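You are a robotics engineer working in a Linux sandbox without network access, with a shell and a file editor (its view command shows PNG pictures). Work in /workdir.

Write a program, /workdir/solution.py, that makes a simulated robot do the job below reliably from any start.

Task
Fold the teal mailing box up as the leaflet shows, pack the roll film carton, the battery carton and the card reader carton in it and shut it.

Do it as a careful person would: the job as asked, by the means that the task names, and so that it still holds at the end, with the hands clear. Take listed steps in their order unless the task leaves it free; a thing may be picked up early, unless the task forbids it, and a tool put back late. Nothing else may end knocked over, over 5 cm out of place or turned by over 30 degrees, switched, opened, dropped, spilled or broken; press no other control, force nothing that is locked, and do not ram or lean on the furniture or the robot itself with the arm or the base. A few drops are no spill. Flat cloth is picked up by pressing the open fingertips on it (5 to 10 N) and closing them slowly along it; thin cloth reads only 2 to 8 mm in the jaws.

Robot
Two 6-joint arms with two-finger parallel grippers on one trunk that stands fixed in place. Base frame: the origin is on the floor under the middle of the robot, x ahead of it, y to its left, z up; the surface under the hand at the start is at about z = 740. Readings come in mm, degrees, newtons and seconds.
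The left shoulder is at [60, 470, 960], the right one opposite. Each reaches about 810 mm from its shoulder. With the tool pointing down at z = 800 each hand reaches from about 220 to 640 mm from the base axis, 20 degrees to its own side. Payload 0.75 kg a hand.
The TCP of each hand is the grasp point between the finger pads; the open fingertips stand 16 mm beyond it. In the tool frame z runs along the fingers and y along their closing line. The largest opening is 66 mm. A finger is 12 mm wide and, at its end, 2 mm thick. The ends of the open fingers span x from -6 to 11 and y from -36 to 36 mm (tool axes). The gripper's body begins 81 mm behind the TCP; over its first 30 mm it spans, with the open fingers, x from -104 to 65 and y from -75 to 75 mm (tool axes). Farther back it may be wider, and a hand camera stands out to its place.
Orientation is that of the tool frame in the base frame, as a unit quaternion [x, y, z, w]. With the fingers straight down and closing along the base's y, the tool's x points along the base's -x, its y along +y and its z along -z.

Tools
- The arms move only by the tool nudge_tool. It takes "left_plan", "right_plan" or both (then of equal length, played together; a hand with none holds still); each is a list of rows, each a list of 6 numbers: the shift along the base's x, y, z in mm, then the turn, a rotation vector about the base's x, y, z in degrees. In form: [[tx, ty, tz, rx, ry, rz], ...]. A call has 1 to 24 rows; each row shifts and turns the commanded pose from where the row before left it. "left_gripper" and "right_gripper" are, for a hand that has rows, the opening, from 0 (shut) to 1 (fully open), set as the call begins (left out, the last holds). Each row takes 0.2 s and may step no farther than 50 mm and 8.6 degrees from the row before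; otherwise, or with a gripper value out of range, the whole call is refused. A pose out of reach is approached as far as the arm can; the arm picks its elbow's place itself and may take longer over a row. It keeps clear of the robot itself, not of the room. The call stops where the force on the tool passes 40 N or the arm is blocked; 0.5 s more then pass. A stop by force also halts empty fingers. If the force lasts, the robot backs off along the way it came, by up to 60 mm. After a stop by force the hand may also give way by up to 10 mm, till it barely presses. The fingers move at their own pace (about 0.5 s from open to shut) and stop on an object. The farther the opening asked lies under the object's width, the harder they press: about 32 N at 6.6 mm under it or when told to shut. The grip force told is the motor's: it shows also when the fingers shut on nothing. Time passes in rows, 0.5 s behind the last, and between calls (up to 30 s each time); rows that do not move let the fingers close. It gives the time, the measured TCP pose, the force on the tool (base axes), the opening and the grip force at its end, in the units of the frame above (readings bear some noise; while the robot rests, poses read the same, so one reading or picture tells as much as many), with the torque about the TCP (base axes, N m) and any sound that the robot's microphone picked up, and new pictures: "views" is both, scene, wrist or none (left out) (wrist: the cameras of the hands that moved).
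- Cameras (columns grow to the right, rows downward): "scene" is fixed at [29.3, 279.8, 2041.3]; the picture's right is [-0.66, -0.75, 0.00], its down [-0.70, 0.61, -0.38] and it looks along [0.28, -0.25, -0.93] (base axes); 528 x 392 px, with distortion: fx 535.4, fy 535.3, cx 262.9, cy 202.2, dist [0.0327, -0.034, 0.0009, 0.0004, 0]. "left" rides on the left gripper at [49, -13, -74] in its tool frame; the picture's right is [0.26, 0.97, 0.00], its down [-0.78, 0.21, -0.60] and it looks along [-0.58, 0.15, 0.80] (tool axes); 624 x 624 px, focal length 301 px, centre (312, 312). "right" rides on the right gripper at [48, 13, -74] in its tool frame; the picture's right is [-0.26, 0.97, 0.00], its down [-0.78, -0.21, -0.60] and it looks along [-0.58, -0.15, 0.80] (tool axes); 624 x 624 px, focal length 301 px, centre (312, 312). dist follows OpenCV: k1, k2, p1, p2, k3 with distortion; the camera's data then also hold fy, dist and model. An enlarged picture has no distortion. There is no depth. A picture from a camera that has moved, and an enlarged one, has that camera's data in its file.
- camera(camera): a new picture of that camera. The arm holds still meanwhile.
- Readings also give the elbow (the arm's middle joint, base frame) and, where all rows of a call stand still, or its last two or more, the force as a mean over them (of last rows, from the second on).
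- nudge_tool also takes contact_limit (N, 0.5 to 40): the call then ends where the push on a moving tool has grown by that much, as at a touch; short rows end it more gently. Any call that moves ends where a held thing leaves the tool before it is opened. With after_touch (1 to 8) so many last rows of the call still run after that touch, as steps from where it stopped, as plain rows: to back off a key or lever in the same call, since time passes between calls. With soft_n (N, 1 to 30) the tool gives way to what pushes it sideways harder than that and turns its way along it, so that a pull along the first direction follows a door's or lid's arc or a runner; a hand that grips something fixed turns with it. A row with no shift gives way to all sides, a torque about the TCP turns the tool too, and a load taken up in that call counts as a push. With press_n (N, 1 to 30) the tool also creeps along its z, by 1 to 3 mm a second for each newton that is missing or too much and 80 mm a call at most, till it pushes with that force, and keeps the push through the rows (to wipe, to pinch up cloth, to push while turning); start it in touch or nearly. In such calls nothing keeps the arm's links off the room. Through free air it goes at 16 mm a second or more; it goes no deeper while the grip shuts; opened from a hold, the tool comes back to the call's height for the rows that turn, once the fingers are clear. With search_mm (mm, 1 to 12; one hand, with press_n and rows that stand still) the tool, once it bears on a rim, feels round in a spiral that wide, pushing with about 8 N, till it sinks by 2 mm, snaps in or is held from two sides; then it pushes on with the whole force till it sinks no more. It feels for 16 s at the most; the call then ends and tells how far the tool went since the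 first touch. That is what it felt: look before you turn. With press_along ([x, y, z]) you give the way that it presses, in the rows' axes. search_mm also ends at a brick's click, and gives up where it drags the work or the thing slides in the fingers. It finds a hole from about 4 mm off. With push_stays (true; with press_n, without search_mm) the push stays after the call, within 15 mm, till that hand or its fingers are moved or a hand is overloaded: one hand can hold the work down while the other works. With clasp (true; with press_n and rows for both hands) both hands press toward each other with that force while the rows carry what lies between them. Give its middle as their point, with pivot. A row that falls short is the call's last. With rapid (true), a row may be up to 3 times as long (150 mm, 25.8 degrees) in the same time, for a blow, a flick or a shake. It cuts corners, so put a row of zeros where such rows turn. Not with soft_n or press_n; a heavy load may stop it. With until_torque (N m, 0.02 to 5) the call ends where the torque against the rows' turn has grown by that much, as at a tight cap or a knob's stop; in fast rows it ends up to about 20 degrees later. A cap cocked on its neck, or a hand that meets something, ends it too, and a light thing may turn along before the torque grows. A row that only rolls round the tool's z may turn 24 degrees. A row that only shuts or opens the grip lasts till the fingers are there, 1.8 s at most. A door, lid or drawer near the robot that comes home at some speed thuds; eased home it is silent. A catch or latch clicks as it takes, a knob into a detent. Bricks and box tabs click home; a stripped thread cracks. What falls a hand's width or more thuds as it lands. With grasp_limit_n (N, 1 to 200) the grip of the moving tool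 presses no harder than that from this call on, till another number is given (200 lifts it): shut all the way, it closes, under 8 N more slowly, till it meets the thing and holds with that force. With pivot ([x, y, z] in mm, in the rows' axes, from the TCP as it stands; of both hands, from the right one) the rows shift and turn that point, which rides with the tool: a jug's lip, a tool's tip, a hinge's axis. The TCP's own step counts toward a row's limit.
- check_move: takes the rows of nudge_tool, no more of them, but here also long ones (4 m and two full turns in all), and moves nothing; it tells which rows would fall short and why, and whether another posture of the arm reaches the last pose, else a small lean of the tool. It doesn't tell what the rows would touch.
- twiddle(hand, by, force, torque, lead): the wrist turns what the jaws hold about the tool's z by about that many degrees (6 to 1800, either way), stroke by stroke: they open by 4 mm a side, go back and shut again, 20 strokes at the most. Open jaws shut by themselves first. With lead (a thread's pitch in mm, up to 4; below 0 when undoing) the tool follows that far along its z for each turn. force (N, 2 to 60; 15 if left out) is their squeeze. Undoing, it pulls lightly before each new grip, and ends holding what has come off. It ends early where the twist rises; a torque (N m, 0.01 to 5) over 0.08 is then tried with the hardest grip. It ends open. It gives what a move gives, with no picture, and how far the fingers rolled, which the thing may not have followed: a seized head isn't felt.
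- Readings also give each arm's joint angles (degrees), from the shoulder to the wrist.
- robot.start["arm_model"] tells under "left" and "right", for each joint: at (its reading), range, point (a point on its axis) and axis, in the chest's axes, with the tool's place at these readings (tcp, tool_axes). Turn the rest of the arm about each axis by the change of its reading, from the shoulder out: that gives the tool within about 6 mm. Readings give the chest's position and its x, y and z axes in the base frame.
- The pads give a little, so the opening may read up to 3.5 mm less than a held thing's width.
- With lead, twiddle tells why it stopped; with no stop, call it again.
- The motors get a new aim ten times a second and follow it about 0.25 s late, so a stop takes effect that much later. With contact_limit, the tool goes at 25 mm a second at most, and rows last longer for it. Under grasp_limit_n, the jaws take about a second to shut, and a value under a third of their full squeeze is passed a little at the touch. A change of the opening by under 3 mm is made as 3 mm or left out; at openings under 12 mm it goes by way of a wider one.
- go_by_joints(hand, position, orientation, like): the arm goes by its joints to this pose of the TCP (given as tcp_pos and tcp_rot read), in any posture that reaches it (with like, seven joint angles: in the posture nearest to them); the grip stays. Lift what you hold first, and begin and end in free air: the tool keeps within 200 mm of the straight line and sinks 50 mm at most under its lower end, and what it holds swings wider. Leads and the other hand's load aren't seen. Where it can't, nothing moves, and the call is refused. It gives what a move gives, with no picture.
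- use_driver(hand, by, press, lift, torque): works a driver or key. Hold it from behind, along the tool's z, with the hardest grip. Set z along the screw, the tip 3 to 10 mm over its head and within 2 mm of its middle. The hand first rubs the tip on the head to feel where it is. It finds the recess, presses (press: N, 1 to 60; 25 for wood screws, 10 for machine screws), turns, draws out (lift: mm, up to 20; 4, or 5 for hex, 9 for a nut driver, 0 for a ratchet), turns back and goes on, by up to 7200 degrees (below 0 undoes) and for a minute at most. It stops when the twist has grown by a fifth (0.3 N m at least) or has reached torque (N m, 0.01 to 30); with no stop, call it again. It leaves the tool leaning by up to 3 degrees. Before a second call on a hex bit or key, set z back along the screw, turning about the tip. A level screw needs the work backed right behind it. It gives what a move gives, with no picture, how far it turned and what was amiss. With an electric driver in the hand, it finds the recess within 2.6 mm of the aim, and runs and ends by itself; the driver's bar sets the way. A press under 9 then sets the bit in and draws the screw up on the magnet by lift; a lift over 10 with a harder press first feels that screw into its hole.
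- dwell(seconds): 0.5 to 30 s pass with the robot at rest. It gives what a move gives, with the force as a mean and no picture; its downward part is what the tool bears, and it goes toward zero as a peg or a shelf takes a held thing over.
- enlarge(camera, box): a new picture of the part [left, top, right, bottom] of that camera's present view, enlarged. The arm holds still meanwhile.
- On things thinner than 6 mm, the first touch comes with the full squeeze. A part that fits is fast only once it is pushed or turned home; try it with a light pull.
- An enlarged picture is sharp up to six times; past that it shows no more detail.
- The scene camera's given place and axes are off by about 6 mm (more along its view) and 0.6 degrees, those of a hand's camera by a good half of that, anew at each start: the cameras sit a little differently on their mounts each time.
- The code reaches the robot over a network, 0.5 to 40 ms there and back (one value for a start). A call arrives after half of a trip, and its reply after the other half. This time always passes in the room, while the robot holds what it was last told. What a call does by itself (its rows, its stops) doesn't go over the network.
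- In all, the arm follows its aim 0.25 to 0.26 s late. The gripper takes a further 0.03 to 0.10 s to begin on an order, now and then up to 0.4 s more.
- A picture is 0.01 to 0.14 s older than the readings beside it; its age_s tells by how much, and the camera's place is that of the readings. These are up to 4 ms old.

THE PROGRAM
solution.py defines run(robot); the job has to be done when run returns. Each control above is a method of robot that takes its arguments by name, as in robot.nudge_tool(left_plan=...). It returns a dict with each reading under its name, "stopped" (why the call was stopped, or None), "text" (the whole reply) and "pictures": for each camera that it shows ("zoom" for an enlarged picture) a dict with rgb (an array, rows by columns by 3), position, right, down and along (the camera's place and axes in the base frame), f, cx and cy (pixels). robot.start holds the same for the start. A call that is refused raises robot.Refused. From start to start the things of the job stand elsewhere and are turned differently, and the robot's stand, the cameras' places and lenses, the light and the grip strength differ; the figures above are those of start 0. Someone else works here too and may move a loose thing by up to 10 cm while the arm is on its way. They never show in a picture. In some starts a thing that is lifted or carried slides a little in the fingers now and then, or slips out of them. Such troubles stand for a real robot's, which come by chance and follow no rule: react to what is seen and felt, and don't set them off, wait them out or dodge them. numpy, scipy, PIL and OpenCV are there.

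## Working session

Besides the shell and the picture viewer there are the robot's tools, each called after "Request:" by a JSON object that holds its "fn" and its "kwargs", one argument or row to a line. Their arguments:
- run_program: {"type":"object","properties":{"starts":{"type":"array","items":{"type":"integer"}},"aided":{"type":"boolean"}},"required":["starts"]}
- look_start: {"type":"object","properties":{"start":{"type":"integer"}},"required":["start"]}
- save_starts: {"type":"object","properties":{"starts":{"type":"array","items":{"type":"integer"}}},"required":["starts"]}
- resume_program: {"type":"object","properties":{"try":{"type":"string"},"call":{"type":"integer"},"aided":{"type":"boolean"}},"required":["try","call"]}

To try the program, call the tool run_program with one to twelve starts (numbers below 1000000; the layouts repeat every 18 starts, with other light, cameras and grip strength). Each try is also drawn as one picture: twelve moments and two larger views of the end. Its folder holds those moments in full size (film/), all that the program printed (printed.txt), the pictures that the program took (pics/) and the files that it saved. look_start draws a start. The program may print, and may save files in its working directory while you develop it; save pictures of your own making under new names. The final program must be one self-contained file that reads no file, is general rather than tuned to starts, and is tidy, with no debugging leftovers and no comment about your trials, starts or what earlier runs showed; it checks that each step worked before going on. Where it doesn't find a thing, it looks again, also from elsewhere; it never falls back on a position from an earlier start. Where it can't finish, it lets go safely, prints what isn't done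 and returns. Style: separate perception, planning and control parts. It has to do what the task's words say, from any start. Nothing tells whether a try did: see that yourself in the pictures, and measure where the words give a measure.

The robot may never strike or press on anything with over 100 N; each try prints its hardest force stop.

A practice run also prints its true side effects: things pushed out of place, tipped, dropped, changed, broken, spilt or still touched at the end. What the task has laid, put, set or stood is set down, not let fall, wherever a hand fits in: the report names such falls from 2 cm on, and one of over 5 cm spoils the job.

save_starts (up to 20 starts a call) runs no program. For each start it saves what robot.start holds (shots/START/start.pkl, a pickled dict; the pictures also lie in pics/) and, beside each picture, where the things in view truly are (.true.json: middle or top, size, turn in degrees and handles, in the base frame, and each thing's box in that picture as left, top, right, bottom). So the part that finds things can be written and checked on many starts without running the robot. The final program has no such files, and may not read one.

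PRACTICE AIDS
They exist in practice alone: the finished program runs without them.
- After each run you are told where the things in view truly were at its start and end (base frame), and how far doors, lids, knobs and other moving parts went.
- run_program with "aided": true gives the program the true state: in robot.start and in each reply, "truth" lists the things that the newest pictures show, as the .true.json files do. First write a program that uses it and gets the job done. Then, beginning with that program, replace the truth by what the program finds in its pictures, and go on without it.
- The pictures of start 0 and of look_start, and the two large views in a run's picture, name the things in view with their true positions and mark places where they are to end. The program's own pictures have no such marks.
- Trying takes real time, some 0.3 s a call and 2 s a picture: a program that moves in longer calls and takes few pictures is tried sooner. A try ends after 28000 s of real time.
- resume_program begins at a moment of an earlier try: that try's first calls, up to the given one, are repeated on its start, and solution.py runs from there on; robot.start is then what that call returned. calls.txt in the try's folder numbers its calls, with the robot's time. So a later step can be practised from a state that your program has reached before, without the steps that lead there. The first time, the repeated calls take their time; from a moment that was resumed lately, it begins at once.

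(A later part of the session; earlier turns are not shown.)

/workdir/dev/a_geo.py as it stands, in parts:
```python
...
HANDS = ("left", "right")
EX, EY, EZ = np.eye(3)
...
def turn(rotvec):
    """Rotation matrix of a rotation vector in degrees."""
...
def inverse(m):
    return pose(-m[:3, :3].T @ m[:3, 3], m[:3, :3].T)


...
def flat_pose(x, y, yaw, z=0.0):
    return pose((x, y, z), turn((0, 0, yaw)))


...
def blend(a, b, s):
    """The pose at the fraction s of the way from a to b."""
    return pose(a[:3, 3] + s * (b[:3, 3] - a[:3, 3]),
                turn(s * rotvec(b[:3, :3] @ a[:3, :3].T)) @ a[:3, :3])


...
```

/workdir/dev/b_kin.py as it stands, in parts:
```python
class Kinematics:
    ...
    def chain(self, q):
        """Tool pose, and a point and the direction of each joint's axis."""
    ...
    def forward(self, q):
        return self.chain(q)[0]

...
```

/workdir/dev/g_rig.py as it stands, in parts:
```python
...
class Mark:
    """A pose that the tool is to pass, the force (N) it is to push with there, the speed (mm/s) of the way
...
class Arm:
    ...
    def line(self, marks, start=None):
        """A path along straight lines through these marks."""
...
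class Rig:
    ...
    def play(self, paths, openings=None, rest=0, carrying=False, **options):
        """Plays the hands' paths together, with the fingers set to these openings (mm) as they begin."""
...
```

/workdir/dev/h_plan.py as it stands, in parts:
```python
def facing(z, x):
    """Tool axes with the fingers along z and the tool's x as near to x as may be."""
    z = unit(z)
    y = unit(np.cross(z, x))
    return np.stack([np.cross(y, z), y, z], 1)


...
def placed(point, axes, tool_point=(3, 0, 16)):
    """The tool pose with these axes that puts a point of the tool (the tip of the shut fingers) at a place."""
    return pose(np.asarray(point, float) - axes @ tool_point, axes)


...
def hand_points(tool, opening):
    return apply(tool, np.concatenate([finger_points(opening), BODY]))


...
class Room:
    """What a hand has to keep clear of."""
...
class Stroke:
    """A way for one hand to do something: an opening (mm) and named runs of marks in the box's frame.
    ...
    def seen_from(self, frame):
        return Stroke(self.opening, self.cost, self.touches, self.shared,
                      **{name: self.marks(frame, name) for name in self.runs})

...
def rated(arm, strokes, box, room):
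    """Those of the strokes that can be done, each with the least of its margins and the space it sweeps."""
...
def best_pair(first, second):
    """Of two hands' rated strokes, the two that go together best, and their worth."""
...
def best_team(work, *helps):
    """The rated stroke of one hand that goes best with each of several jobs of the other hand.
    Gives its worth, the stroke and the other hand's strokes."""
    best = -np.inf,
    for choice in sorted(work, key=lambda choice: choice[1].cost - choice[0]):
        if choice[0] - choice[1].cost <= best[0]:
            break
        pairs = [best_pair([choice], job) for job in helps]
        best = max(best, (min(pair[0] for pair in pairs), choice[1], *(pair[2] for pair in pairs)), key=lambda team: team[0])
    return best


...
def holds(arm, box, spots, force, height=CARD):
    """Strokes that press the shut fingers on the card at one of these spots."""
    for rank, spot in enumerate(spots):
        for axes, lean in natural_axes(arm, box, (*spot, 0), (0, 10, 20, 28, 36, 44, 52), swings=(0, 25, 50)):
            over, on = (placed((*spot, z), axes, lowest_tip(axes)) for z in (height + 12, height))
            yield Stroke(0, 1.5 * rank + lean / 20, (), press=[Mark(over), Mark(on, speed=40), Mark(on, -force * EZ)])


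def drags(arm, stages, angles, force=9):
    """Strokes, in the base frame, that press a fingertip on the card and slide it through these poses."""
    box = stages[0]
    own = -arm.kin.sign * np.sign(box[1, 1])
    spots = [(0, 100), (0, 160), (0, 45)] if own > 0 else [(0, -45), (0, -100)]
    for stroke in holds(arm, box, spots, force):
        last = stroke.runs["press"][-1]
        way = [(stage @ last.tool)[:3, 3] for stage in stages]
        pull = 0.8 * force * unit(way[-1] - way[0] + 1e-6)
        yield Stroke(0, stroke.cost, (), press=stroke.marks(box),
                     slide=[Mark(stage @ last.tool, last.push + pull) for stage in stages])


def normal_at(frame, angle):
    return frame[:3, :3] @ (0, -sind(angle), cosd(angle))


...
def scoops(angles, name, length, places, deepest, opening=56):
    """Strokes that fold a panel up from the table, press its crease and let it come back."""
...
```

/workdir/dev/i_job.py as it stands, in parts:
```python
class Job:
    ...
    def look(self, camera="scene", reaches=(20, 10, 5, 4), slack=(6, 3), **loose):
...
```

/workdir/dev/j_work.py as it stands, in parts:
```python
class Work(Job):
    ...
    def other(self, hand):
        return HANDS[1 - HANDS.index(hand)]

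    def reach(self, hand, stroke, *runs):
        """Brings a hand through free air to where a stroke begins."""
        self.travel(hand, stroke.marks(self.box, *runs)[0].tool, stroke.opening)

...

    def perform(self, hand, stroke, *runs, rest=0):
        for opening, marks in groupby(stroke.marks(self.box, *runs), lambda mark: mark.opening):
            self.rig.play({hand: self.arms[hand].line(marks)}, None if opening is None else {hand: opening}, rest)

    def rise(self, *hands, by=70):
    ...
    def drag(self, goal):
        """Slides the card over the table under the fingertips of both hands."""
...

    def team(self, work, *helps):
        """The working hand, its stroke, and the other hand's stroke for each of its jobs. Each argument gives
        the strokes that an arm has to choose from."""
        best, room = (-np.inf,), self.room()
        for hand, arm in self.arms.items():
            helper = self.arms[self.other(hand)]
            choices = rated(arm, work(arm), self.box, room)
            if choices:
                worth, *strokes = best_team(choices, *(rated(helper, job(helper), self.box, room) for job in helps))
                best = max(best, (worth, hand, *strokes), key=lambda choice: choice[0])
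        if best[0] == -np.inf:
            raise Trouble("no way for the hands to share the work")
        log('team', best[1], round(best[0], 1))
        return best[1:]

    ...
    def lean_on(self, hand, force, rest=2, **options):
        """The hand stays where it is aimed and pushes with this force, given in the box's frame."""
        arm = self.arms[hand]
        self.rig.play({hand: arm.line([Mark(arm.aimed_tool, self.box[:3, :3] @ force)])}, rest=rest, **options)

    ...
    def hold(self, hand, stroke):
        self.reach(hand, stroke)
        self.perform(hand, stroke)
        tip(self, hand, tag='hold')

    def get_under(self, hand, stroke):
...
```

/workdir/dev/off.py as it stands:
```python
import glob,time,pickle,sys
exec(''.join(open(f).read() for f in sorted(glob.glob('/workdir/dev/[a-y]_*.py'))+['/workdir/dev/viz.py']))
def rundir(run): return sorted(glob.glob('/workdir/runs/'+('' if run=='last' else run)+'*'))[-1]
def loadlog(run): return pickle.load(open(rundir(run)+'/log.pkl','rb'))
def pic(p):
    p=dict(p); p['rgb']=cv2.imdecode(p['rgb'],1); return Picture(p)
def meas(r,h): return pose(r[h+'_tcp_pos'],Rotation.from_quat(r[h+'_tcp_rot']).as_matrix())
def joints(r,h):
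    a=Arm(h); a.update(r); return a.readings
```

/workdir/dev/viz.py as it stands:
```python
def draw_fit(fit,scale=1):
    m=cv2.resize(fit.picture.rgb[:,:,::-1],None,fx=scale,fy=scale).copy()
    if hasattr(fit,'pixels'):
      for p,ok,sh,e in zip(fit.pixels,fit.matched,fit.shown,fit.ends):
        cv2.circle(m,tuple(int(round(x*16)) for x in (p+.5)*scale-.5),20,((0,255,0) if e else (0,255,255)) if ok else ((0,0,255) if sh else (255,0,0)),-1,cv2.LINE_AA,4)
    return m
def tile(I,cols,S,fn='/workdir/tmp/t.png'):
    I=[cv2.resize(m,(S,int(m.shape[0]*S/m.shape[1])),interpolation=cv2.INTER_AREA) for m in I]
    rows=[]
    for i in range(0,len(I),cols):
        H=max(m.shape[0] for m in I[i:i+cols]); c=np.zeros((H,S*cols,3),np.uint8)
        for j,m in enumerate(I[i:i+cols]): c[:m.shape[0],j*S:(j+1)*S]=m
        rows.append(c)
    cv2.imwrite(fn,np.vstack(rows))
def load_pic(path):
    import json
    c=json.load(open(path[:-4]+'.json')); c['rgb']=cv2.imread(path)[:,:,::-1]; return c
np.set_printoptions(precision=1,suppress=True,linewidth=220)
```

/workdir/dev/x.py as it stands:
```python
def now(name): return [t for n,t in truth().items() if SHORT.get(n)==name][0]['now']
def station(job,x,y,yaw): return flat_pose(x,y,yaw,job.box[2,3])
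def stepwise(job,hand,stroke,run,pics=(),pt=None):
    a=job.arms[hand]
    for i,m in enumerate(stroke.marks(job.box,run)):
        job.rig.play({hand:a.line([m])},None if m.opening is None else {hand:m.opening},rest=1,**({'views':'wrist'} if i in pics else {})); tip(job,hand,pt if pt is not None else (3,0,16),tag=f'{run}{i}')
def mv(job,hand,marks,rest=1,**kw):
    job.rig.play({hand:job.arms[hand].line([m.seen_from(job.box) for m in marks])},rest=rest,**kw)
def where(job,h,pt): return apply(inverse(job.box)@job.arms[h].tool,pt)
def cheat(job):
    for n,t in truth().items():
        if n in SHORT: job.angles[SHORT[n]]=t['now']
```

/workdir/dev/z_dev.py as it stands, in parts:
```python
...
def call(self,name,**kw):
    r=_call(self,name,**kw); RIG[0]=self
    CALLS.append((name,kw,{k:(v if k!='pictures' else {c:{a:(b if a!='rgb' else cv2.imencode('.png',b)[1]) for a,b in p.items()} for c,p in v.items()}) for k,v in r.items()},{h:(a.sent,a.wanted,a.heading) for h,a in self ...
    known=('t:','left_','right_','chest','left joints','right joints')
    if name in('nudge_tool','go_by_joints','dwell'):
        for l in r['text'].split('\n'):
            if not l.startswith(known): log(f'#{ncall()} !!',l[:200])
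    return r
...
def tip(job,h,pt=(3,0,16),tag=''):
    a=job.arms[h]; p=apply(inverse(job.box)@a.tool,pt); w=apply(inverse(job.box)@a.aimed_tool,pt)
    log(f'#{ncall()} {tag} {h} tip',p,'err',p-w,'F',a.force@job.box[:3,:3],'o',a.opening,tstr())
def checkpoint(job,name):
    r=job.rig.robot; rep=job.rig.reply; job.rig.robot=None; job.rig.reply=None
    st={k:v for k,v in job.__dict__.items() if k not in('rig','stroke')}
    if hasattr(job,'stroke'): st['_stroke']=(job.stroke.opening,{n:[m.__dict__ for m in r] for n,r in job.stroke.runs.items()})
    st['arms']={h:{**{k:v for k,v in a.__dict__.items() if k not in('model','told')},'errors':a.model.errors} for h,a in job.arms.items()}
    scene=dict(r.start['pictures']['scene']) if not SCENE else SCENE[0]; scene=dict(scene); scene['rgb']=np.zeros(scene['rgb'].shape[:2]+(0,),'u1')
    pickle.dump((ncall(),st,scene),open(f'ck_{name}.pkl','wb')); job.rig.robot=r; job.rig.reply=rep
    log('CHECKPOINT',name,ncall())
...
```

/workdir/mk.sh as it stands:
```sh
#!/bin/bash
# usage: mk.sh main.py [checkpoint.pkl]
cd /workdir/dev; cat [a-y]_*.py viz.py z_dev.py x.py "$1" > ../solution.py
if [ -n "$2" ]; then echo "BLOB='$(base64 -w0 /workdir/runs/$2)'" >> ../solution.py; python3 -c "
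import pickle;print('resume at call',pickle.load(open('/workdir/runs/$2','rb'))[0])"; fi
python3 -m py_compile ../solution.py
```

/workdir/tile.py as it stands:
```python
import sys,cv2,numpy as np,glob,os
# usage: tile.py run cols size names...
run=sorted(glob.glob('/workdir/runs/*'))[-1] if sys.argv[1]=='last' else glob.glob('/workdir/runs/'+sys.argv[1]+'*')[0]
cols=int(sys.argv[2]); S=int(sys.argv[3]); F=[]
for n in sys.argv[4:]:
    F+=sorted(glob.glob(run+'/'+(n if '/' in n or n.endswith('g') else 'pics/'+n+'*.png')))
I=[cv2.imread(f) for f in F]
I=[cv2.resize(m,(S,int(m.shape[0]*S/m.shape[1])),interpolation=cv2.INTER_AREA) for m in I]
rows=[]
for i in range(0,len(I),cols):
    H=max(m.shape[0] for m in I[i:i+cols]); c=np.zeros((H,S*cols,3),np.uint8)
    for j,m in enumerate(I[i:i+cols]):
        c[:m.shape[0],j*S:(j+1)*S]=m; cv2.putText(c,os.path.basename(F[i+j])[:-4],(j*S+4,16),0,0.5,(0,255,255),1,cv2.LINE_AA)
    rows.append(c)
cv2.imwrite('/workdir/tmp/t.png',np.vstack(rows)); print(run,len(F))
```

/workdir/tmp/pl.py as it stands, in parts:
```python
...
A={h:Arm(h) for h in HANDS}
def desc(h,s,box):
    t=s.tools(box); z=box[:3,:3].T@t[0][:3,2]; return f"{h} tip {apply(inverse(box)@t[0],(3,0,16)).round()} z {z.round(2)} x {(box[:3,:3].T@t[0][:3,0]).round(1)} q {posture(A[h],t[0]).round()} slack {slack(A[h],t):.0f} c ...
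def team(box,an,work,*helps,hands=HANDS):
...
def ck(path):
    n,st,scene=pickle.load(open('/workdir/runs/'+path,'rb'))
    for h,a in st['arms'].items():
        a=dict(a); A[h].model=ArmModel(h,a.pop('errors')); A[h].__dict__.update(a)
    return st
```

View /workdir/start0/pics/000_scene.png

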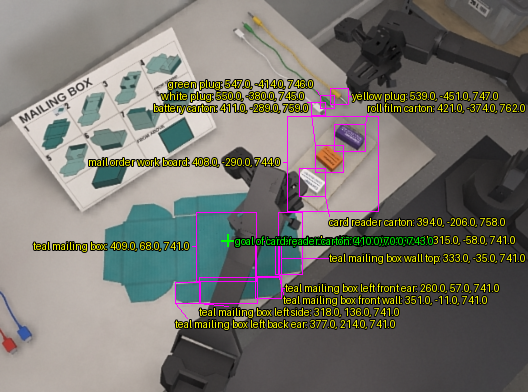

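```bash
cd /workdir && ls runs/038_start5/fits runs/038_start5/pics; python3 tile.py 038 2 700 'pics/*.png' 'film/11*.png'; cat shots/5/pics/000_scene.true.json | head -c 3000
```

```text
runs/038_start5/fits:
219_scene.jpg
219_scene.pkl

runs/038_start5/pics:
218_zoom.json
218_zoom.png
272_zoom.json
272_zoom.png
/workdir/runs/038_start5 3
{"time_s": 0.0, "things": [{"name": "teal mailing box", "centre": [352.0, 77.0, 741.0], "size": [173.0, 143.0, 3.0], "yaw": -2.0, "tilt": 0, "foot_top_z": [740.0, 743.0], "box": [210, 204, 286, 295]}, {"name": "roll film carton", "centre": [536.0, -252.0, 762.0], "size": [75.0, 28.0, 28.0], "yaw": 82.0, "tilt": 0, "foot_top_z": [748.0, 776.0], "box": [317, 115, 350, 137]}, {"name": "teal mailing box inside", "top": [352.0, 79.0, 743.0], "size": [146.0, 106.0], "yaw": -2.0}, {"name": "battery carton", "centre": [453.0, -230.0, 759.0], "size": [60.0, 42.0, 22.0], "yaw": 73.0, "tilt": 0, "foot_top_z": [748.0, 770.0], "box": [327, 146, 356, 168]}, {"name": "card reader carton", "centre": [369.0, -217.0, 758.0], "size": [68.0, 38.0, 20.0], "yaw": 81.0, "tilt": 0, "foot_top_z": [748.0, 768.0], "box": [336, 177, 370, 201]}, {"name": "teal mailing box front wall", "centre": [348.0, -21.0, 741.0], "moves": "turns", "axis": [-1.0, 0.04, 0.0], "pivot": [349.0, 6.0, 741.0], "now": -0.0, "shut_open": [90.0, 0.0], "box": [258, 198, 308, 270]}, {"name": "teal mailing box wall top", "centre": [347.0, -51.0, 741.0], "moves": "turns", "axis": [-1.0, 0.04, 0.0], "pivot": [347.0, -47.0, 741.0], "now": -0.0, "shut_open": [90.0, 0.0], "box": [280, 197, 309, 260]}, {"name": "teal mailing box left side", "centre": [239.0, 82.0, 741.0], "moves": "turns", "axis": [0.04, 1.0, 0.0], "pivot": [265.0, 81.0, 741.0], "now": -0.0, "shut_open": [90.0, 0.0], "box": [228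, 271, 295, 317]}, {"name": "teal mailing box right side", "centre": [465.0, 73.0, 741.0], "moves": "turns", "axis": [-0.04, -1.0, 0.0], "pivot": [438.0, 74.0, 741.0], "now": -0.0, "shut_open": [90.0, 0.0]}, {"name": "teal mailing box back wall", "centre": [356.0, 176.0, 741.0], "moves": "turns", "axis": [1.0, -0.04, 0.0], "pivot": [355.0, 149.0, 741.0], "now": -0.0, "shut_open": [90.0, 0.0], "box": [194, 250, 227, 305]}, {"name": "teal mailing box inner wall", "centre": [345.0, -80.0, 741.0], "handles": [[345.0, -98.0, 741.0]], "moves": "turns", "axis": [-1.0, 0.04, 0.0], "pivot": [346.0, -54.0, 741.0], "now": -0.0, "shut_open": [90.0, 0.0], "box": [282, 190, 329, 260]}, {"name": "teal mailing box left front ear", "centre": [235.0, -15.0, 741.0], "handles": [[244.0, -38.0, 741.0]], "moves": "turns", "axis": [-1.0, 0.04, 0.0], "pivot": [235.0, 14.0, 741.0], "now": -0.0, "shut_open": [90.0, 0.0], "box": [285, 263, 316, 292]}, {"name": "teal mailing box right front ear", "centre": [461.0, -25.0, 741.0], "handles": [[456.0, -47.0, 741.0]], "moves": "turns", "axis": [-1.0, 0.04, 0.0], "pivot": [463.0, 5.0, 741.0], "now": -0.0, "shut_open": [90.0, 0.0], "box": [255, 184, 275, 203]}, {"name": "teal mailing box left back ear", "centre": [243.0, 180.0, 741.0], "handles": [[255.0, 202.0, 741.0]], "moves": "turns", "axis": [1.0, -0.04, 0.0], "pivot": [241.0, 150.0, 741.0], "now": 0.0, "shut_open": [90.0, 0.0], "box": [204, 296, 236, 324]}, {"name": "teal mailing box right back ear", "centre": [469.0, 170.0, 741.0], "handles":
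```

View /workdir/tmp/t.png

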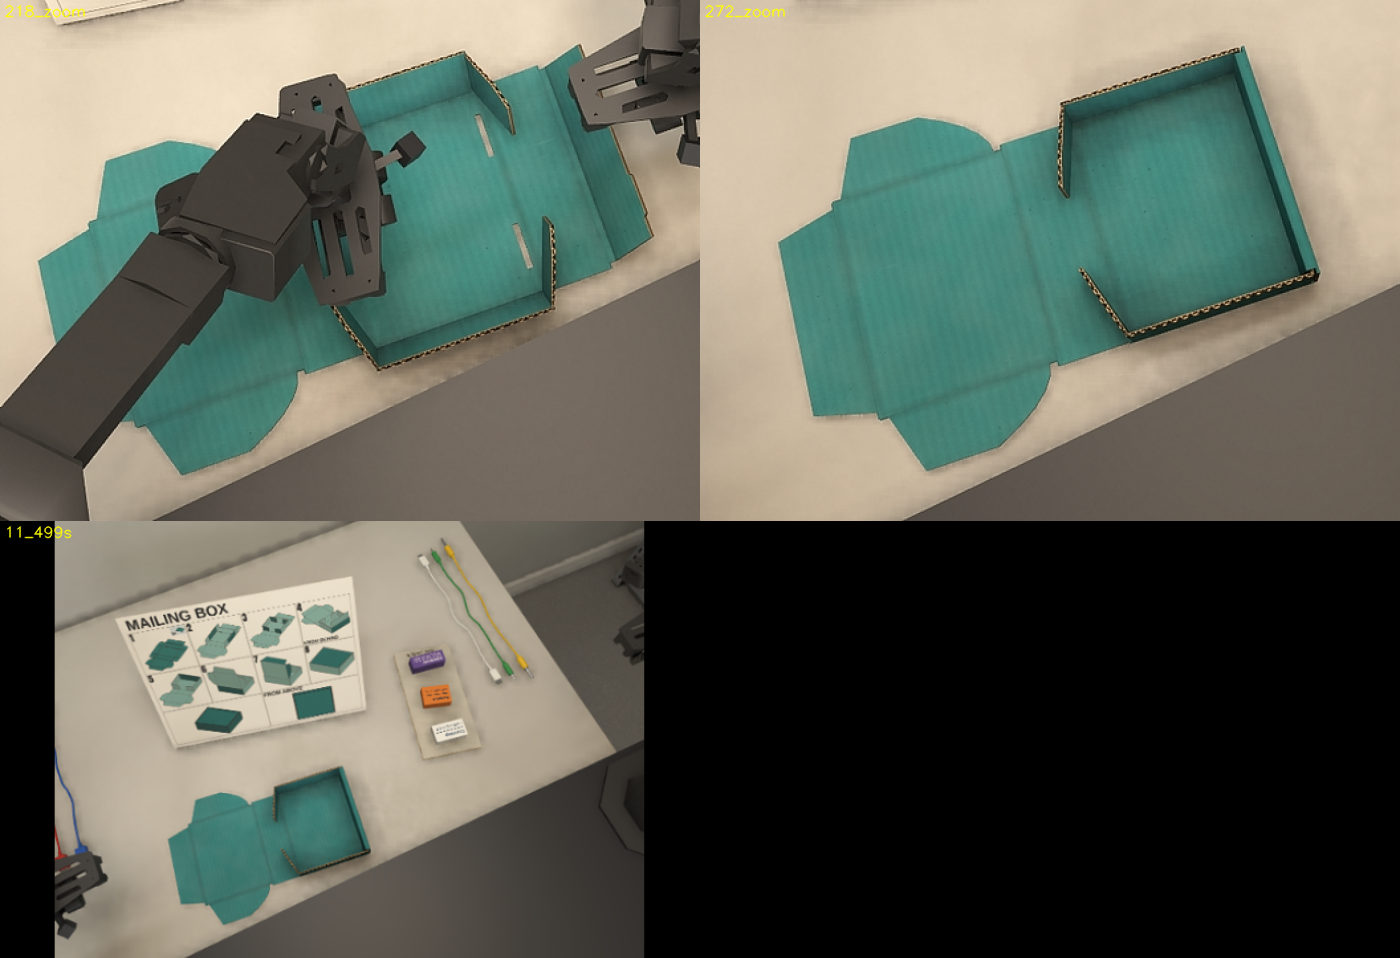

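```bash
cd /workdir && cat > tmp/l10.py <<'E'
exec(open('tmp/pl.py').read())
st=ck('038_start5/ck_seated.pkl'); an=st['angles']; z=st['box'][2,3]
def sc(name,L,places,deep): return lambda arm: scoops(an,name,L,places,deep)
for name,L,places,spots in (('wingR',45,(-207,-220,-195),[(-30,200),(-50,200),(-50,160),(0,150),(-70,207)]),('wingL',45,(207,220,195),[(30,200),(50,200),(50,160),(0,150),(70,207)]),('flap',44.5,(0,),[(0,170),(0,145)])):
    print(name)
    for x,y,yaw in ((300,40,0),(330,40,0),(362,40,0),(330,40,20),(320,40,-15)):
        box=flat_pose(x,y,yaw,z)
        team(box,an,sc(name,L,places,172),lambda arm: holds(arm,box,spots,26))
E
python3 tmp/l10.py 2>&1 | cut -c1-200
```

```text
wingR
[300.  40.] 0 left 30 [1] worth -6.2 0.3s
    left tip [107. 202.  21.] z [-0.2 -0.4 -0.9] x [-0.1  0.9 -0.4] q [ 20.  33. 106.  37.  49. -95.] slack 30 cost 0.0 clear 29
    right tip [  0. 150.  15.] z [ 0.2  0.6 -0.8] x [-0.9  0.3 -0. ] q [70. 64. 47.  0. 33. 89.] slack 1 cost 6.3 gap 18
[300.  40.] 0 right none
[330.  40.] 0 left 18 [0] worth -inf 0.3s
[330.  40.] 0 right none
[362.  40.] 0 left none
[362.  40.] 0 right none
[330.  40.] 20 left 30 [2] worth -5.0 0.4s
    left tip [107. 202.  20.] z [-0.2 -0.2 -1. ] x [ 0.  -1.   0.2] q [ 24.  24. 120.  27.  38. 114.] slack 20 cost 0.0 clear 34
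    right tip [  1. 154.  18.] z [ 0.1  0.6 -0.8] x [0.2 0.8 0.6] q [ 66.  64.  46.  27.  40. 133.] slack 1 cost 6.3 gap 15
[330.  40.] 20 right none
[320.  40.] -15 left none
[320.  40.] -15 right none
wingL
[300.  40.] 0 left none
[300.  40.] 0 right none
[330.  40.] 0 left none
[330.  40.] 0 right none
[362.  40.] 0 left none
[362.  40.] 0 right none
[330.  40.] 20 left none
[330.  40.] 20 right none
[320.  40.] -15 left 7 [0] worth -inf 0.2s
[320.  40.] -15 right none
flap
[300.  40.] 0 left 3 [1] worth -inf 0.1s
[300.  40.] 0 right none
[330.  40.] 0 left 3 [0] worth -inf 0.1s
[330.  40.] 0 right none
[362.  40.] 0 left 4 [0] worth -inf 0.1s
[362.  40.] 0 right none
[330.  40.] 20 left 2 [1] worth -inf 0.1s
[330.  40.] 20 right none
[320.  40.] -15 left 3 [0] worth -inf 0.1s
[320.  40.] -15 right none
```

```bash
cd /workdir && cat > tmp/l11.py <<'E'
exec(open('tmp/pl.py').read())
st=ck('038_start5/ck_seated.pkl'); an=st['angles']; z=st['box'][2,3]
def sc(name,L,places,deep): return lambda arm: scoops(an,name,L,places,deep)
def best(box,work,help,h='left',o='right'):
    room=Room(box,an); W=rated(A[h],work(A[h]),box,room); H=rated(A[o],help(A[o]),box,room)
    w,*S=best_team(W,H) if W and H else (-np.inf,)
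    return len(W),len(H),w,S
for name,L,places,spots,deep in (('wingR',45,(-192,-207),[(-60,150),(-60,138),(-30,140),(0,140)],172),('wingL',45,(192,207),[(30,140),(0,140),(60,140),(-30,140)],105),('flap',44.5,(0,),[(0,170),(0,150),(-30,160),(-50,170),(-30,140)],105)):
    print(name)
    for yaw in (-20,-10,0,10,20,30):
        out=[]
        for x in (290,310,330,350,370,390,410):
            box=flat_pose(x,40+abs(yaw)*1.0,yaw,z)
            a,b,w,S=best(box,sc(name,L,places,deep),lambda arm: holds(arm,box,spots,26))
            out.append(f'{x}:{a}/{b}/{w:.0f}')
        print(yaw,' '.join(out))
E
python3 tmp/l11.py 2>&1 | cut -c1-200
```

```text
wingR
-20 290:0/0/-inf 310:0/0/-inf 330:0/0/-inf 350:0/0/-inf 370:0/0/-inf 390:0/0/-inf 410:0/0/-inf
-10 290:16/1/-5 310:0/0/-inf 330:0/0/-inf 350:0/0/-inf 370:0/0/-inf 390:0/0/-inf 410:0/0/-inf
0 290:20/0/-inf 310:20/1/-2 330:12/0/-inf 350:0/0/-inf 370:0/0/-inf 390:0/0/-inf 410:0/0/-inf
10 290:20/2/-6 310:20/0/-inf 330:20/0/-inf 350:20/0/-inf 370:6/0/-inf 390:0/0/-inf 410:0/0/-inf
20 290:19/0/-inf 310:20/0/-inf 330:20/0/-inf 350:20/0/-inf 370:20/1/0 390:18/1/-2 410:6/2/0
30 290:0/0/-inf 310:9/0/-inf 330:15/0/-inf 350:19/0/-inf 370:20/0/-inf 390:20/2/3 410:20/11/6
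wingL
-20 290:1/0/-inf 310:12/0/-inf 330:20/0/-inf 350:20/0/-inf 370:20/0/-inf 390:20/0/-inf 410:20/0/-inf
-10 290:0/1/-inf 310:0/0/-inf 330:0/0/-inf 350:13/0/-inf 370:16/0/-inf 390:20/0/-inf 410:20/0/-inf
0 290:0/1/-inf 310:0/0/-inf 330:0/0/-inf 350:0/0/-inf 370:0/0/-inf 390:12/0/-inf 410:16/0/-inf
10 290:0/2/-inf 310:0/0/-inf 330:0/0/-inf 350:0/0/-inf 370:0/0/-inf 390:0/0/-inf 410:3/0/-inf
20 290:0/0/-inf 310:0/0/-inf 330:0/0/-inf 350:0/0/-inf 370:0/0/-inf 390:0/0/-inf 410:0/0/-inf
30 290:0/0/-inf 310:0/0/-inf 330:0/0/-inf 350:0/0/-inf 370:0/0/-inf 390:0/0/-inf 410:0/0/-inf
flap
-20 290:4/0/-inf 310:3/0/-inf 330:3/0/-inf 350:5/0/-inf 370:3/0/-inf 390:0/0/-inf 410:0/0/-inf
-10 290:4/1/-8 310:4/0/-inf 330:3/0/-inf 350:2/0/-inf 370:2/0/-inf 390:1/0/-inf 410:0/0/-inf
0 290:3/1/-3 310:3/0/-inf 330:3/0/-inf 350:4/0/-inf 370:4/0/-inf 390:3/0/-inf 410:2/0/-inf
10 290:2/0/-inf 310:3/0/-inf 330:3/0/-inf 350:3/0/-inf 370:3/0/-inf 390:4/0/-inf 410:4/0/-inf
20 290:0/0/-inf 310:1/0/-inf 330:1/0/-inf 350:3/0/-inf 370:4/2/-6 390:4/2/-4 410:5/2/-5
30 290:0/0/-inf 310:0/0/-inf 330:0/0/-inf 350:0/0/-inf 370:1/0/-inf 390:3/5/-4 410:5/6/-2
```

```bash
cd /workdir && python3 - <<'E'
import re
s=open('dev/h_plan.py').read()
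s=s.replace("""    spots = [(0, 100), (0, 160), (0, 45)] if own > 0 else [(0, -45), (0, -100)]
""","""    front = [(0, -45), (0, -100)] if angles["front"] < 20 else [(0, -25), (0, -5)]
    spots = [(0, 100), (0, 160), (0, 45), (0, 200)] if own > 0 else front
""")
open('dev/h_plan.py','w').write(s)
E
cat > dev/m1.py <<'E'
def main(job):
    ONLY.extend(['back','lid','flap','wingR','wingL','top'])
    job.drag(station(job,305,36,0))
    checkpoint(job,'low')
    name='wingR'
    hand, stroke, holding = job.team(lambda arm: scoops(job.angles, name, 45, (-192,-207), 172), job.holding([(-60,150),(-60,138),(-30,140),(0,140),(-45,135)]))
    job.hold(job.other(hand), holding)
    job.get_under(hand, stroke)
    stepwise(job,hand,stroke,'fold')
    job.lean_on(hand,-10*EZ); job.rig.call('camera',camera=hand); tip(job,hand,tag='pressed')
    job.lean_on(hand,-20*EZ); job.rig.call('camera',camera=hand); tip(job,hand,tag='pressed')
    job.perform(hand,stroke,'ease')
    job.angles[name]=85
    job.rise(*HANDS); job.look(wingR=15)
    job.rig.call('dwell',seconds=20); job.look(wingR=15)
    checkpoint(job,'wingR')
E
./mk.sh m1.py 038_start5/ck_seated.pkl
```

```text
resume at call 219
```

Request:
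{"fn": "resume_program", "kwargs": {
  "try": "038_start5",
  "call": 219,
  "aided": true
}}

```text
start 5: the program ran to its end; ended at 499 s after 0 calls; force stops 0; side effects: none; picture: runs/039_start5/film.png
truly, at the start (base frame, mm): teal mailing box middle [352.0, 77.0, 741.0], turned -2.0 degrees; roll film carton middle [536.0, -252.0, 762.0], turned 82.0 degrees; teal mailing box inside top [352.0, 79.0, 743.0], turned -2.0 degrees; battery carton middle [453.0, -230.0, 759.0], turned 73.0 degrees; card reader carton middle [369.0, -217.0, 758.0], turned 81.0 degrees; teal mailing box front wall middle [348.0, -21.0, 741.0], turned to -0.0 degrees (shut 90.0, open 0.0); teal mailing box wall top middle [347.0, -51.0, 741.0], turned to -0.0 degrees (shut 90.0, open 0.0); teal mailing box left side middle [239.0, 82.0, 741.0], turned to -0.0 degrees (shut 90.0, open 0.0); teal mailing box right side middle [465.0, 73.0, 741.0], turned to -0.0 degrees (shut 90.0, open 0.0); teal mailing box back wall middle [356.0, 176.0, 741.0], turned to -0.0 degrees (shut 90.0, open 0.0); teal mailing box inner wall middle [345.0, -80.0, 741.0], turned to -0.0 degrees (shut 90.0, open 0.0); teal mailing box left front ear middle [235.0, -15.0, 741.0], turned to -0.0 degrees (shut 90.0, open 0.0); teal mailing box right front ear middle [461.0, -25.0, 741.0], turned to -0.0 degrees (shut 90.0, open 0.0); teal mailing box left back ear middle [243.0, 180.0, 741.0], turned to 0.0 degrees (shut 90.0, open 0.0); teal mailing box right back ear middle [469.0, 170.0, 741.0], turned to 0.0 degrees (shut 90.0, open 0.0); mail order leaflet middle [633.0, 101.0, 873.0], turned -103.0 degrees
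truly, at the end (base frame, mm): teal mailing box middle [306.0, 107.0, 742.0], turned -7.0 degrees; roll film carton middle [536.0, -252.0, 762.0], turned 82.0 degrees; teal mailing box inside top [306.0, 109.0, 743.0], turned -7.0 degrees; battery carton middle [453.0, -230.0, 759.0], turned 73.0 degrees; card reader carton middle [369.0, -217.0, 758.0], turned 81.0 degrees; teal mailing box lid flap middle [339.0, 385.0, 742.0], turned to 0.0 degrees (shut 90.0, open 0.0); yellow plug middle [439.0, -451.0, 747.0], turned -90.0 degrees; green plug middle [447.0, -414.0, 746.0], turned -90.0 degrees; blue plug middle [449.0, 560.0, 746.0], turned -90.0 degrees; white plug middle [450.0, -380.0, 745.0], turned -90.0 degrees; teal mailing box lid middle [329.0, 297.0, 741.0], turned to 0.1 degrees (shut 90.0, open 0.0); teal mailing box left lid wing middle [228.0, 312.0, 742.0], turned to 0.4 degrees (shut 90.0, open 0.0); red plug middle [449.0, 600.0, 746.0], turned -90.0 degrees; teal mailing box right lid wing middle [430.0, 288.0, 742.0], turned to 0.3 degrees (shut 90.0, open 0.0); teal mailing box left back ear middle [256.0, 191.0, 769.0], turned to 70.5 degrees (shut 90.0, open 0.0); teal mailing box back wall middle [318.0, 204.0, 742.0], turned to -0.2 degrees (shut 90.0, open 0.0)
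truly, parts that move: teal mailing box front wall turns from 90 (shut) to 0 (open) degrees: -0 at the start, -0 to 91.6 on the way, 89.5 at the end; teal mailing box wall top turns from 90 (shut) to 0 (open) degrees: -0 at the start, -0 to 86.9 on the way, 85.7 at the end; teal mailing box left side turns from 90 (shut) to 0 (open) degrees: -0 at the start, -0 to 92 on the way, 89.1 at the end; teal mailing box right side turns from 90 (shut) to 0 (open) degrees: -0 at the start, -0 to 92 on the way, 89.1 at the end; teal mailing box back wall turns from 90 (shut) to 0 (open) degrees: -0 at the start, -1.2 to 0.2 on the way, -0.2 at the end; teal mailing box inner wall turns from 90 (shut) to 0 (open) degrees: -0 at the start, -0 to 120.3 on the way, 93.5 at the end; teal mailing box left front ear turns from 90 (shut) to 0 (open) degrees: -0 at the start, -0 to 110.7 on the way, 89.6 at the end; teal mailing box right front ear turns from 90 (shut) to 0 (open) degrees: -0 at the start, -0 to 113.4 on the way, 89.6 at the end
TROUBLE the hands can't slide the card
```

```bash
cd /workdir && cut -c1-250 runs/039_start5/log.txt
```

```text
TROUBLE the hands can't slide the card
real s 2
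```

```bash
cd /workdir && cat > tmp/l12.py <<'E'
exec(open('tmp/pl.py').read())
st=ck('038_start5/ck_seated.pkl'); an=st['angles']; box=st['box']; z=box[2,3]
goal=flat_pose(305,36,0,z); stages=[blend(box,goal,s) for s in np.linspace(0,1,7)]; room=Room(box,an)
for h,a in A.items():
    S=list(drags(a,stages,an)); R=rated(a,S,np.eye(4),room); print(h,len(S),len(R))
    for s in S[:0]: print(desc(h,s,np.eye(4)))
E
python3 tmp/l12.py
```

```text
left 304 39
right 152 0
```

```bash
cd /workdir && python3 - <<'E'
s=open('dev/h_plan.py').read()
s=s.replace("""    front = [(0, -45), (0, -100)] if angles["front"] < 20 else [(0, -25), (0, -5)]
    spots = [(0, 100), (0, 160), (0, 45), (0, 200)] if own > 0 else front
""","""    spots = [(0, 100), (0, 160), (0, 45)] if own > 0 else [(0, -45), (0, -100)]
""")
s=s.replace('''def normal_at(frame, angle):''','''def tows(stages):
    """Strokes, in the base frame, that pinch the double front wall and slide the box through these poses."""
    for along, lean, tilt, flip in product((0, -30, 30), (0, 14, -14, 28, -28), (0, 6), (1, -1)):
        axes = turn(EX * tilt) @ turn(EY * lean) @ facing(-EZ, flip * EX)
        over, on = (placed((along, -68, z), axes) for z in (75, 38))
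        yield Stroke(36, abs(along) / 30 + abs(lean) / 14 + tilt / 3,
                     grip=[Mark(stages[0] @ over), Mark(stages[0] @ on)] + [Mark(stages[0] @ on, opening=0)] * 5,
                     slide=[Mark(stage @ on, speed=100) for stage in stages],
                     ease=[Mark(stages[-1] @ on, opening=36)] * 2 + [Mark(stages[-1] @ over, opening=36)])


def normal_at(frame, angle):''')
open('dev/h_plan.py','w').write(s)
s=open('dev/j_work.py').read()
s=s.replace('''    def team(self, work, *helps):''','''    def tow(self, goal):
        """Slides the box over the table by its front wall."""
        stages = [blend(self.box, goal, s) for s in np.linspace(0, 1, 6)]
        hand, stroke = self.team(lambda arm: (stroke.seen_from(inverse(self.box)) for stroke in tows(stages)))
        self.reach(hand, stroke)
        self.perform(hand, stroke, "grip", grasp_limit_n=14)
        tip(self,hand,tag='grip')
        self.perform(hand, stroke, "slide", rest=1)
        tip(self,hand,tag='slid')
        self.perform(hand, stroke, "ease", grasp_limit_n=200)
        self.box = goal
        self.rise(hand, by=30)
        self.look(slack=(10, 4), reaches=(40, 20, 10, 5, 4))

    def team(self, work, *helps):''')
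s=s.replace('''    def perform(self, hand, stroke, *runs, rest=0):
        for opening, marks in groupby(stroke.marks(self.box, *runs), lambda mark: mark.opening):
            self.rig.play({hand: self.arms[hand].line(marks)}, None if opening is None else {hand: opening}, rest)''','''    def perform(self, hand, stroke, *runs, **options):
        for opening, marks in groupby(stroke.marks(self.box, *runs), lambda mark: mark.opening):
            self.rig.play({hand: self.arms[hand].line(marks)}, None if opening is None else {hand: opening}, **options)''')
open('dev/j_work.py','w').write(s)
s=open('dev/h_plan.py').read()
s=s.replace('''        pairs = [best_pair([choice], job) for job in helps]
        best = max(best, (min(pair[0] for pair in pairs), choice[1], *(pair[2] for pair in pairs)), key=lambda team: team[0])''','''        pairs = [best_pair([choice], job) for job in helps]
        worth = min((pair[0] for pair in pairs), default=choice[0] - choice[1].cost)
        best = max(best, (worth, choice[1], *(pair[2] for pair in pairs)), key=lambda team: team[0])''')
open('dev/h_plan.py','w').write(s)
E
sed -i 's/job.drag(station(job,305,36,0))/job.tow(station(job,305,34,0))/' dev/m1.py; ./mk.sh m1.py 038_start5/ck_seated.pkl
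```

```text
resume at call 219
```

Request:
{"fn": "resume_program", "kwargs": {
  "try": "038_start5",
  "call": 219,
  "aided": true
}}

```text
start 5: the program ran to its end; ended at 513 s after 7 calls; force stops 0; side effects: none; picture: runs/040_start5/film.png
truly, at the start (base frame, mm): teal mailing box middle [352.0, 77.0, 741.0], turned -2.0 degrees; roll film carton middle [536.0, -252.0, 762.0], turned 82.0 degrees; teal mailing box inside top [352.0, 79.0, 743.0], turned -2.0 degrees; battery carton middle [453.0, -230.0, 759.0], turned 73.0 degrees; card reader carton middle [369.0, -217.0, 758.0], turned 81.0 degrees; teal mailing box front wall middle [348.0, -21.0, 741.0], turned to -0.0 degrees (shut 90.0, open 0.0); teal mailing box wall top middle [347.0, -51.0, 741.0], turned to -0.0 degrees (shut 90.0, open 0.0); teal mailing box left side middle [239.0, 82.0, 741.0], turned to -0.0 degrees (shut 90.0, open 0.0); teal mailing box right side middle [465.0, 73.0, 741.0], turned to -0.0 degrees (shut 90.0, open 0.0); teal mailing box back wall middle [356.0, 176.0, 741.0], turned to -0.0 degrees (shut 90.0, open 0.0); teal mailing box inner wall middle [345.0, -80.0, 741.0], turned to -0.0 degrees (shut 90.0, open 0.0); teal mailing box left front ear middle [235.0, -15.0, 741.0], turned to -0.0 degrees (shut 90.0, open 0.0); teal mailing box right front ear middle [461.0, -25.0, 741.0], turned to -0.0 degrees (shut 90.0, open 0.0); teal mailing box left back ear middle [243.0, 180.0, 741.0], turned to 0.0 degrees (shut 90.0, open 0.0); teal mailing box right back ear middle [469.0, 170.0, 741.0], turned to 0.0 degrees (shut 90.0, open 0.0); mail order leaflet middle [633.0, 101.0, 873.0], turned -103.0 degrees
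truly, at the end (base frame, mm): teal mailing box middle [300.0, 29.0, 742.0], turned 0.0 degrees; roll film carton middle [536.0, -252.0, 762.0], turned 82.0 degrees; battery carton middle [453.0, -230.0, 759.0], turned 73.0 degrees; card reader carton middle [369.0, -217.0, 758.0], turned 81.0 degrees; teal mailing box wall top middle [300.0, -39.0, 795.0], turned to 84.1 degrees (shut 90.0, open 0.0); teal mailing box inner wall middle [300.0, -36.0, 769.0], turned to 95.1 degrees (shut 90.0, open 0.0); teal mailing box front wall middle [300.0, -43.0, 768.0], turned to 89.5 degrees (shut 90.0, open 0.0); teal mailing box right side middle [387.0, 29.0, 768.0], turned to 89.1 degrees (shut 90.0, open 0.0); teal mailing box left side middle [213.0, 29.0, 768.0], turned to 89.1 degrees (shut 90.0, open 0.0); teal mailing box right back ear middle [359.0, 106.0, 769.0], turned to 72.4 degrees (shut 90.0, open 0.0); teal mailing box left back ear middle [241.0, 107.0, 769.0], turned to 70.5 degrees (shut 90.0, open 0.0); teal mailing box back wall middle [300.0, 127.0, 742.0], turned to -0.4 degrees (shut 90.0, open 0.0); mail order work board middle [453.0, -233.0, 744.0], turned 78.0 degrees; teal mailing box lid middle [301.0, 220.0, 741.0], turned to 0.3 degrees (shut 90.0, open 0.0); yellow plug middle [439.0, -451.0, 747.0], turned -90.0 degrees; green plug middle [447.0, -414.0, 746.0], turned -90.0 degrees
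truly, parts that move: teal mailing box front wall turns from 90 (shut) to 0 (open) degrees: -0 at the start, -0 to 89.6 on the way, 89.5 at the end; teal mailing box wall top turns from 90 (shut) to 0 (open) degrees: -0 at the start, -0 to 85.7 on the way, 84.1 at the end; teal mailing box left side turns from 90 (shut) to 0 (open) degrees: -0 at the start, -0 to 89.1 on the way, 89.1 at the end; teal mailing box right side turns from 90 (shut) to 0 (open) degrees: -0 at the start, -0 to 89.1 on the way, 89.1 at the end; teal mailing box back wall turns from 90 (shut) to 0 (open) degrees: -0 at the start, -0.5 to -0 on the way, -0.4 at the end; teal mailing box inner wall turns from 90 (shut) to 0 (open) degrees: -0 at the start, -0 to 95.1 on the way, 95.1 at the end; teal mailing box left front ear turns from 90 (shut) to 0 (open) degrees: -0 at the start, -0 to -0 on the way, -0 at the end; teal mailing box right front ear turns from 90 (shut) to 0 (open) degrees: -0 at the start, -0 to -0 on the way, -0 at the end
TROUBLE the right hand finds no clear way
```

```bash
cd /workdir && cut -c1-250 runs/040_start5/log.txt
```

```text
team left 15.0
#222 grip left tip [  3.2 -70.2  40.3] err [ 3.2 -2.2  2.3] F [ 1.8 -2.1  6.2] o 8.8 TRUE [306.0, 105.0, 742.0]-7.0/0 top=86
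#223 slid left tip [  14.3 -145.9   40.9] err [ 2.9 -1.7  2.9] F [-6.6 13.9  1.7] o 8.8 TRUE [300.0, 29.0, 742.0]0.0/0 top=85
#226 fit scene share 0.89 n 141 box [303.9  32.9 739.5] 0.2 front=90 top=90 inner=90 sideL=89 earFL=90 earBL=71 sideR=89 earFR=90 earBR=73 TRUE [300.0, 29.0, 742.0]0.0/0 top=84
CHECKPOINT low 226
team left -4.2
TROUBLE the right hand finds no clear way
real s 24
```

```bash
cd /workdir && sed -i 's/    job.tow(station(job,305,34,0))/    job.park("left")/; /checkpoint(job,.low.)/d' dev/m1.py; ./mk.sh m1.py 040_start5/ck_low.pkl
```

```text
resume at call 226
```

Request:
{"fn": "resume_program", "kwargs": {
  "try": "040_start5",
  "call": 226,
  "aided": true
}}

```text
start 5: the program ran to its end; ended at 528 s after 4 calls; force stops 0; side effects: order box lid is still touched; picture: runs/041_start5/film.png
truly, at the start (base frame, mm): teal mailing box middle [352.0, 77.0, 741.0], turned -2.0 degrees; roll film carton middle [536.0, -252.0, 762.0], turned 82.0 degrees; teal mailing box inside top [352.0, 79.0, 743.0], turned -2.0 degrees; battery carton middle [453.0, -230.0, 759.0], turned 73.0 degrees; card reader carton middle [369.0, -217.0, 758.0], turned 81.0 degrees; teal mailing box front wall middle [348.0, -21.0, 741.0], turned to -0.0 degrees (shut 90.0, open 0.0); teal mailing box wall top middle [347.0, -51.0, 741.0], turned to -0.0 degrees (shut 90.0, open 0.0); teal mailing box left side middle [239.0, 82.0, 741.0], turned to -0.0 degrees (shut 90.0, open 0.0); teal mailing box right side middle [465.0, 73.0, 741.0], turned to -0.0 degrees (shut 90.0, open 0.0); teal mailing box back wall middle [356.0, 176.0, 741.0], turned to -0.0 degrees (shut 90.0, open 0.0); teal mailing box inner wall middle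 [345.0, -80.0, 741.0], turned to -0.0 degrees (shut 90.0, open 0.0); teal mailing box left front ear middle [235.0, -15.0, 741.0], turned to -0.0 degrees (shut 90.0, open 0.0); teal mailing box right front ear middle [461.0, -25.0, 741.0], turned to -0.0 degrees (shut 90.0, open 0.0); teal mailing box left back ear middle [243.0, 180.0, 741.0], turned to 0.0 degrees (shut 90.0, open 0.0); teal mailing box right back ear middle [469.0, 170.0, 741.0], turned to 0.0 degrees (shut 90.0, open 0.0); mail order leaflet middle [633.0, 101.0, 873.0], turned -103.0 degrees
truly, at the end (base frame, mm): teal mailing box middle [300.0, 29.0, 742.0], turned 0.0 degrees; roll film carton middle [536.0, -252.0, 762.0], turned 82.0 degrees; teal mailing box inside top [300.0, 31.0, 743.0], turned 0.0 degrees; battery carton middle [453.0, -230.0, 759.0], turned 73.0 degrees; card reader carton middle [369.0, -217.0, 758.0], turned 81.0 degrees; teal mailing box back wall middle [300.0, 127.0, 742.0], turned to -0.3 degrees (shut 90.0, open 0.0); teal mailing box lid middle [301.0, 220.0, 741.0], turned to 0.3 degrees (shut 90.0, open 0.0); teal mailing box left back ear middle [241.0, 107.0, 769.0], turned to 70.5 degrees (shut 90.0, open 0.0); teal mailing box left lid wing middle [199.0, 224.0, 742.0], turned to 0.4 degrees (shut 90.0, open 0.0); teal mailing box right back ear middle [359.0, 106.0, 769.0], turned to 72.4 degrees (shut 90.0, open 0.0); teal mailing box lid flap middle [301.0, 309.0, 742.0], turned to 0.0 degrees (shut 90.0, open 0.0); teal mailing box right lid wing middle [403.0, 223.0, 742.0], turned to 0.3 degrees (shut 90.0, open 0.0); teal mailing box left side middle [213.0, 29.0, 768.0], turned to 89.1 degrees (shut 90.0, open 0.0); teal mailing box right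 side middle [387.0, 29.0, 768.0], turned to 89.1 degrees (shut 90.0, open 0.0); teal mailing box inner wall middle [300.0, -36.0, 769.0], turned to 95.1 degrees (shut 90.0, open 0.0); teal mailing box wall top middle [300.0, -39.0, 795.0], turned to 84.1 degrees (shut 90.0, open 0.0)
truly, parts that move: teal mailing box front wall turns from 90 (shut) to 0 (open) degrees: -0 at the start, -0 to 89.6 on the way, 89.5 at the end; teal mailing box wall top turns from 90 (shut) to 0 (open) degrees: -0 at the start, -0 to 85.7 on the way, 84.1 at the end; teal mailing box left side turns from 90 (shut) to 0 (open) degrees: -0 at the start, -0 to 89.1 on the way, 89.1 at the end; teal mailing box right side turns from 90 (shut) to 0 (open) degrees: -0 at the start, -0 to 89.1 on the way, 89.1 at the end; teal mailing box back wall turns from 90 (shut) to 0 (open) degrees: -0 at the start, -0.5 to -0 on the way, -0.3 at the end; teal mailing box inner wall turns from 90 (shut) to 0 (open) degrees: -0 at the start, -0 to 95.1 on the way, 95.1 at the end; teal mailing box left front ear turns from 90 (shut) to 0 (open) degrees: -0 at the start, -0 to -0 on the way, -0 at the end; teal mailing box right front ear turns from 90 (shut) to 0 (open) degrees: -0 at the start, -0 to -0 on the way, -0 at the end
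TROUBLE a move was cut short: a pose was out of reach
```

```bash
cd /workdir && cut -c1-250 runs/041_start5/log.txt
```

```text
team left -4.2
#230 !! right hand out of reach, approached as far as the arm can: row 5 (row 5: the arm would meet the robot's body; short by 29.0 mm and 3.0 degrees)
TROUBLE a move was cut short: a pose was out of reach
real s 19
```

```bash
cd /workdir && cat > tmp/l13.py <<'E'
exec(open('tmp/pl.py').read())
L=loadlog('041'); st=ck('040_start5/ck_low.pkl')
n,kw,r,s=L[-1]
print(r['text'][:900])
q=s['right'][0]; T=A['right'].told.forward(q); print(q,T.round(2))
P=hand_points(T,0); print(P[P[:,0].argmin()], A['right'].told.chain(q)[1])
E
python3 tmp/l13.py; python3 tile.py last 2 700 'film/11*.png'
```

```text
t: 528.2
left_tcp_pos: [303.3, 472.4, 1000.7]
left_tcp_rot: [-0.048, 0.999, -0.007, -0.002]
left_force: [4.8, -0.2, -0.1]
left_torque: [0.06, -0.16, 0.0]
left_opening: 0.0
left_gripper_force: 17.1
left_joint angles: [-1.3, -20.5, 0.0, 122.3, 0.9, 78.4, 4.0]
left_elbow: [11.0, 468.9, 1262.1]
right_tcp_pos: [271.9, 166.4, 755.6]
right_tcp_rot: [-0.606, 0.764, 0.106, 0.195]
right_force: [4.1, 11.3, 13.1]
right_torque: [-0.21, 0.03, 0.0]
right_opening: 0.0
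right_gripper_force: 16.8
right_joint angles: [72.3, 66.3, 0.0, 41.2, -3.1, 47.1, -3.0]
right_elbow: [151.0, -186.0, 1025.9]
right hand out of reach, approached as far as the arm can: row 5 (row 5: the arm would meet the robot's body; short by 29.0 mm and 3.0 degrees)
right joints allow a turn about the tool's z of: [170.0, -10.0]
chest position: [-0.1, -0.0, 960.0]
chest axes: [[1.0, 0.0, 0.0001], [0.0, 1.0, 0.0], [-0.0001, 0.0, 1.0]]
[72.2 69.3 42.9 -2.8 47.8 -2.9] [[ -0.2  -1.    0.1 264.5]
 [ -0.9   0.2   0.3 144.4]
 [ -0.3  -0.1  -0.9 709. ]
 [  0.    0.    0.    1. ]]
[172.9 112.9 791.4] [[  60.  -470.   960. ]
 [  60.  -470.   960. ]
 [ 152.1 -182.7 1010.2]
 [ 236.8   81.8  896.7]
 [ 236.8   81.8  896.7]
 [ 236.8   81.8  896.7]]
/workdir/runs/041_start5 1
```

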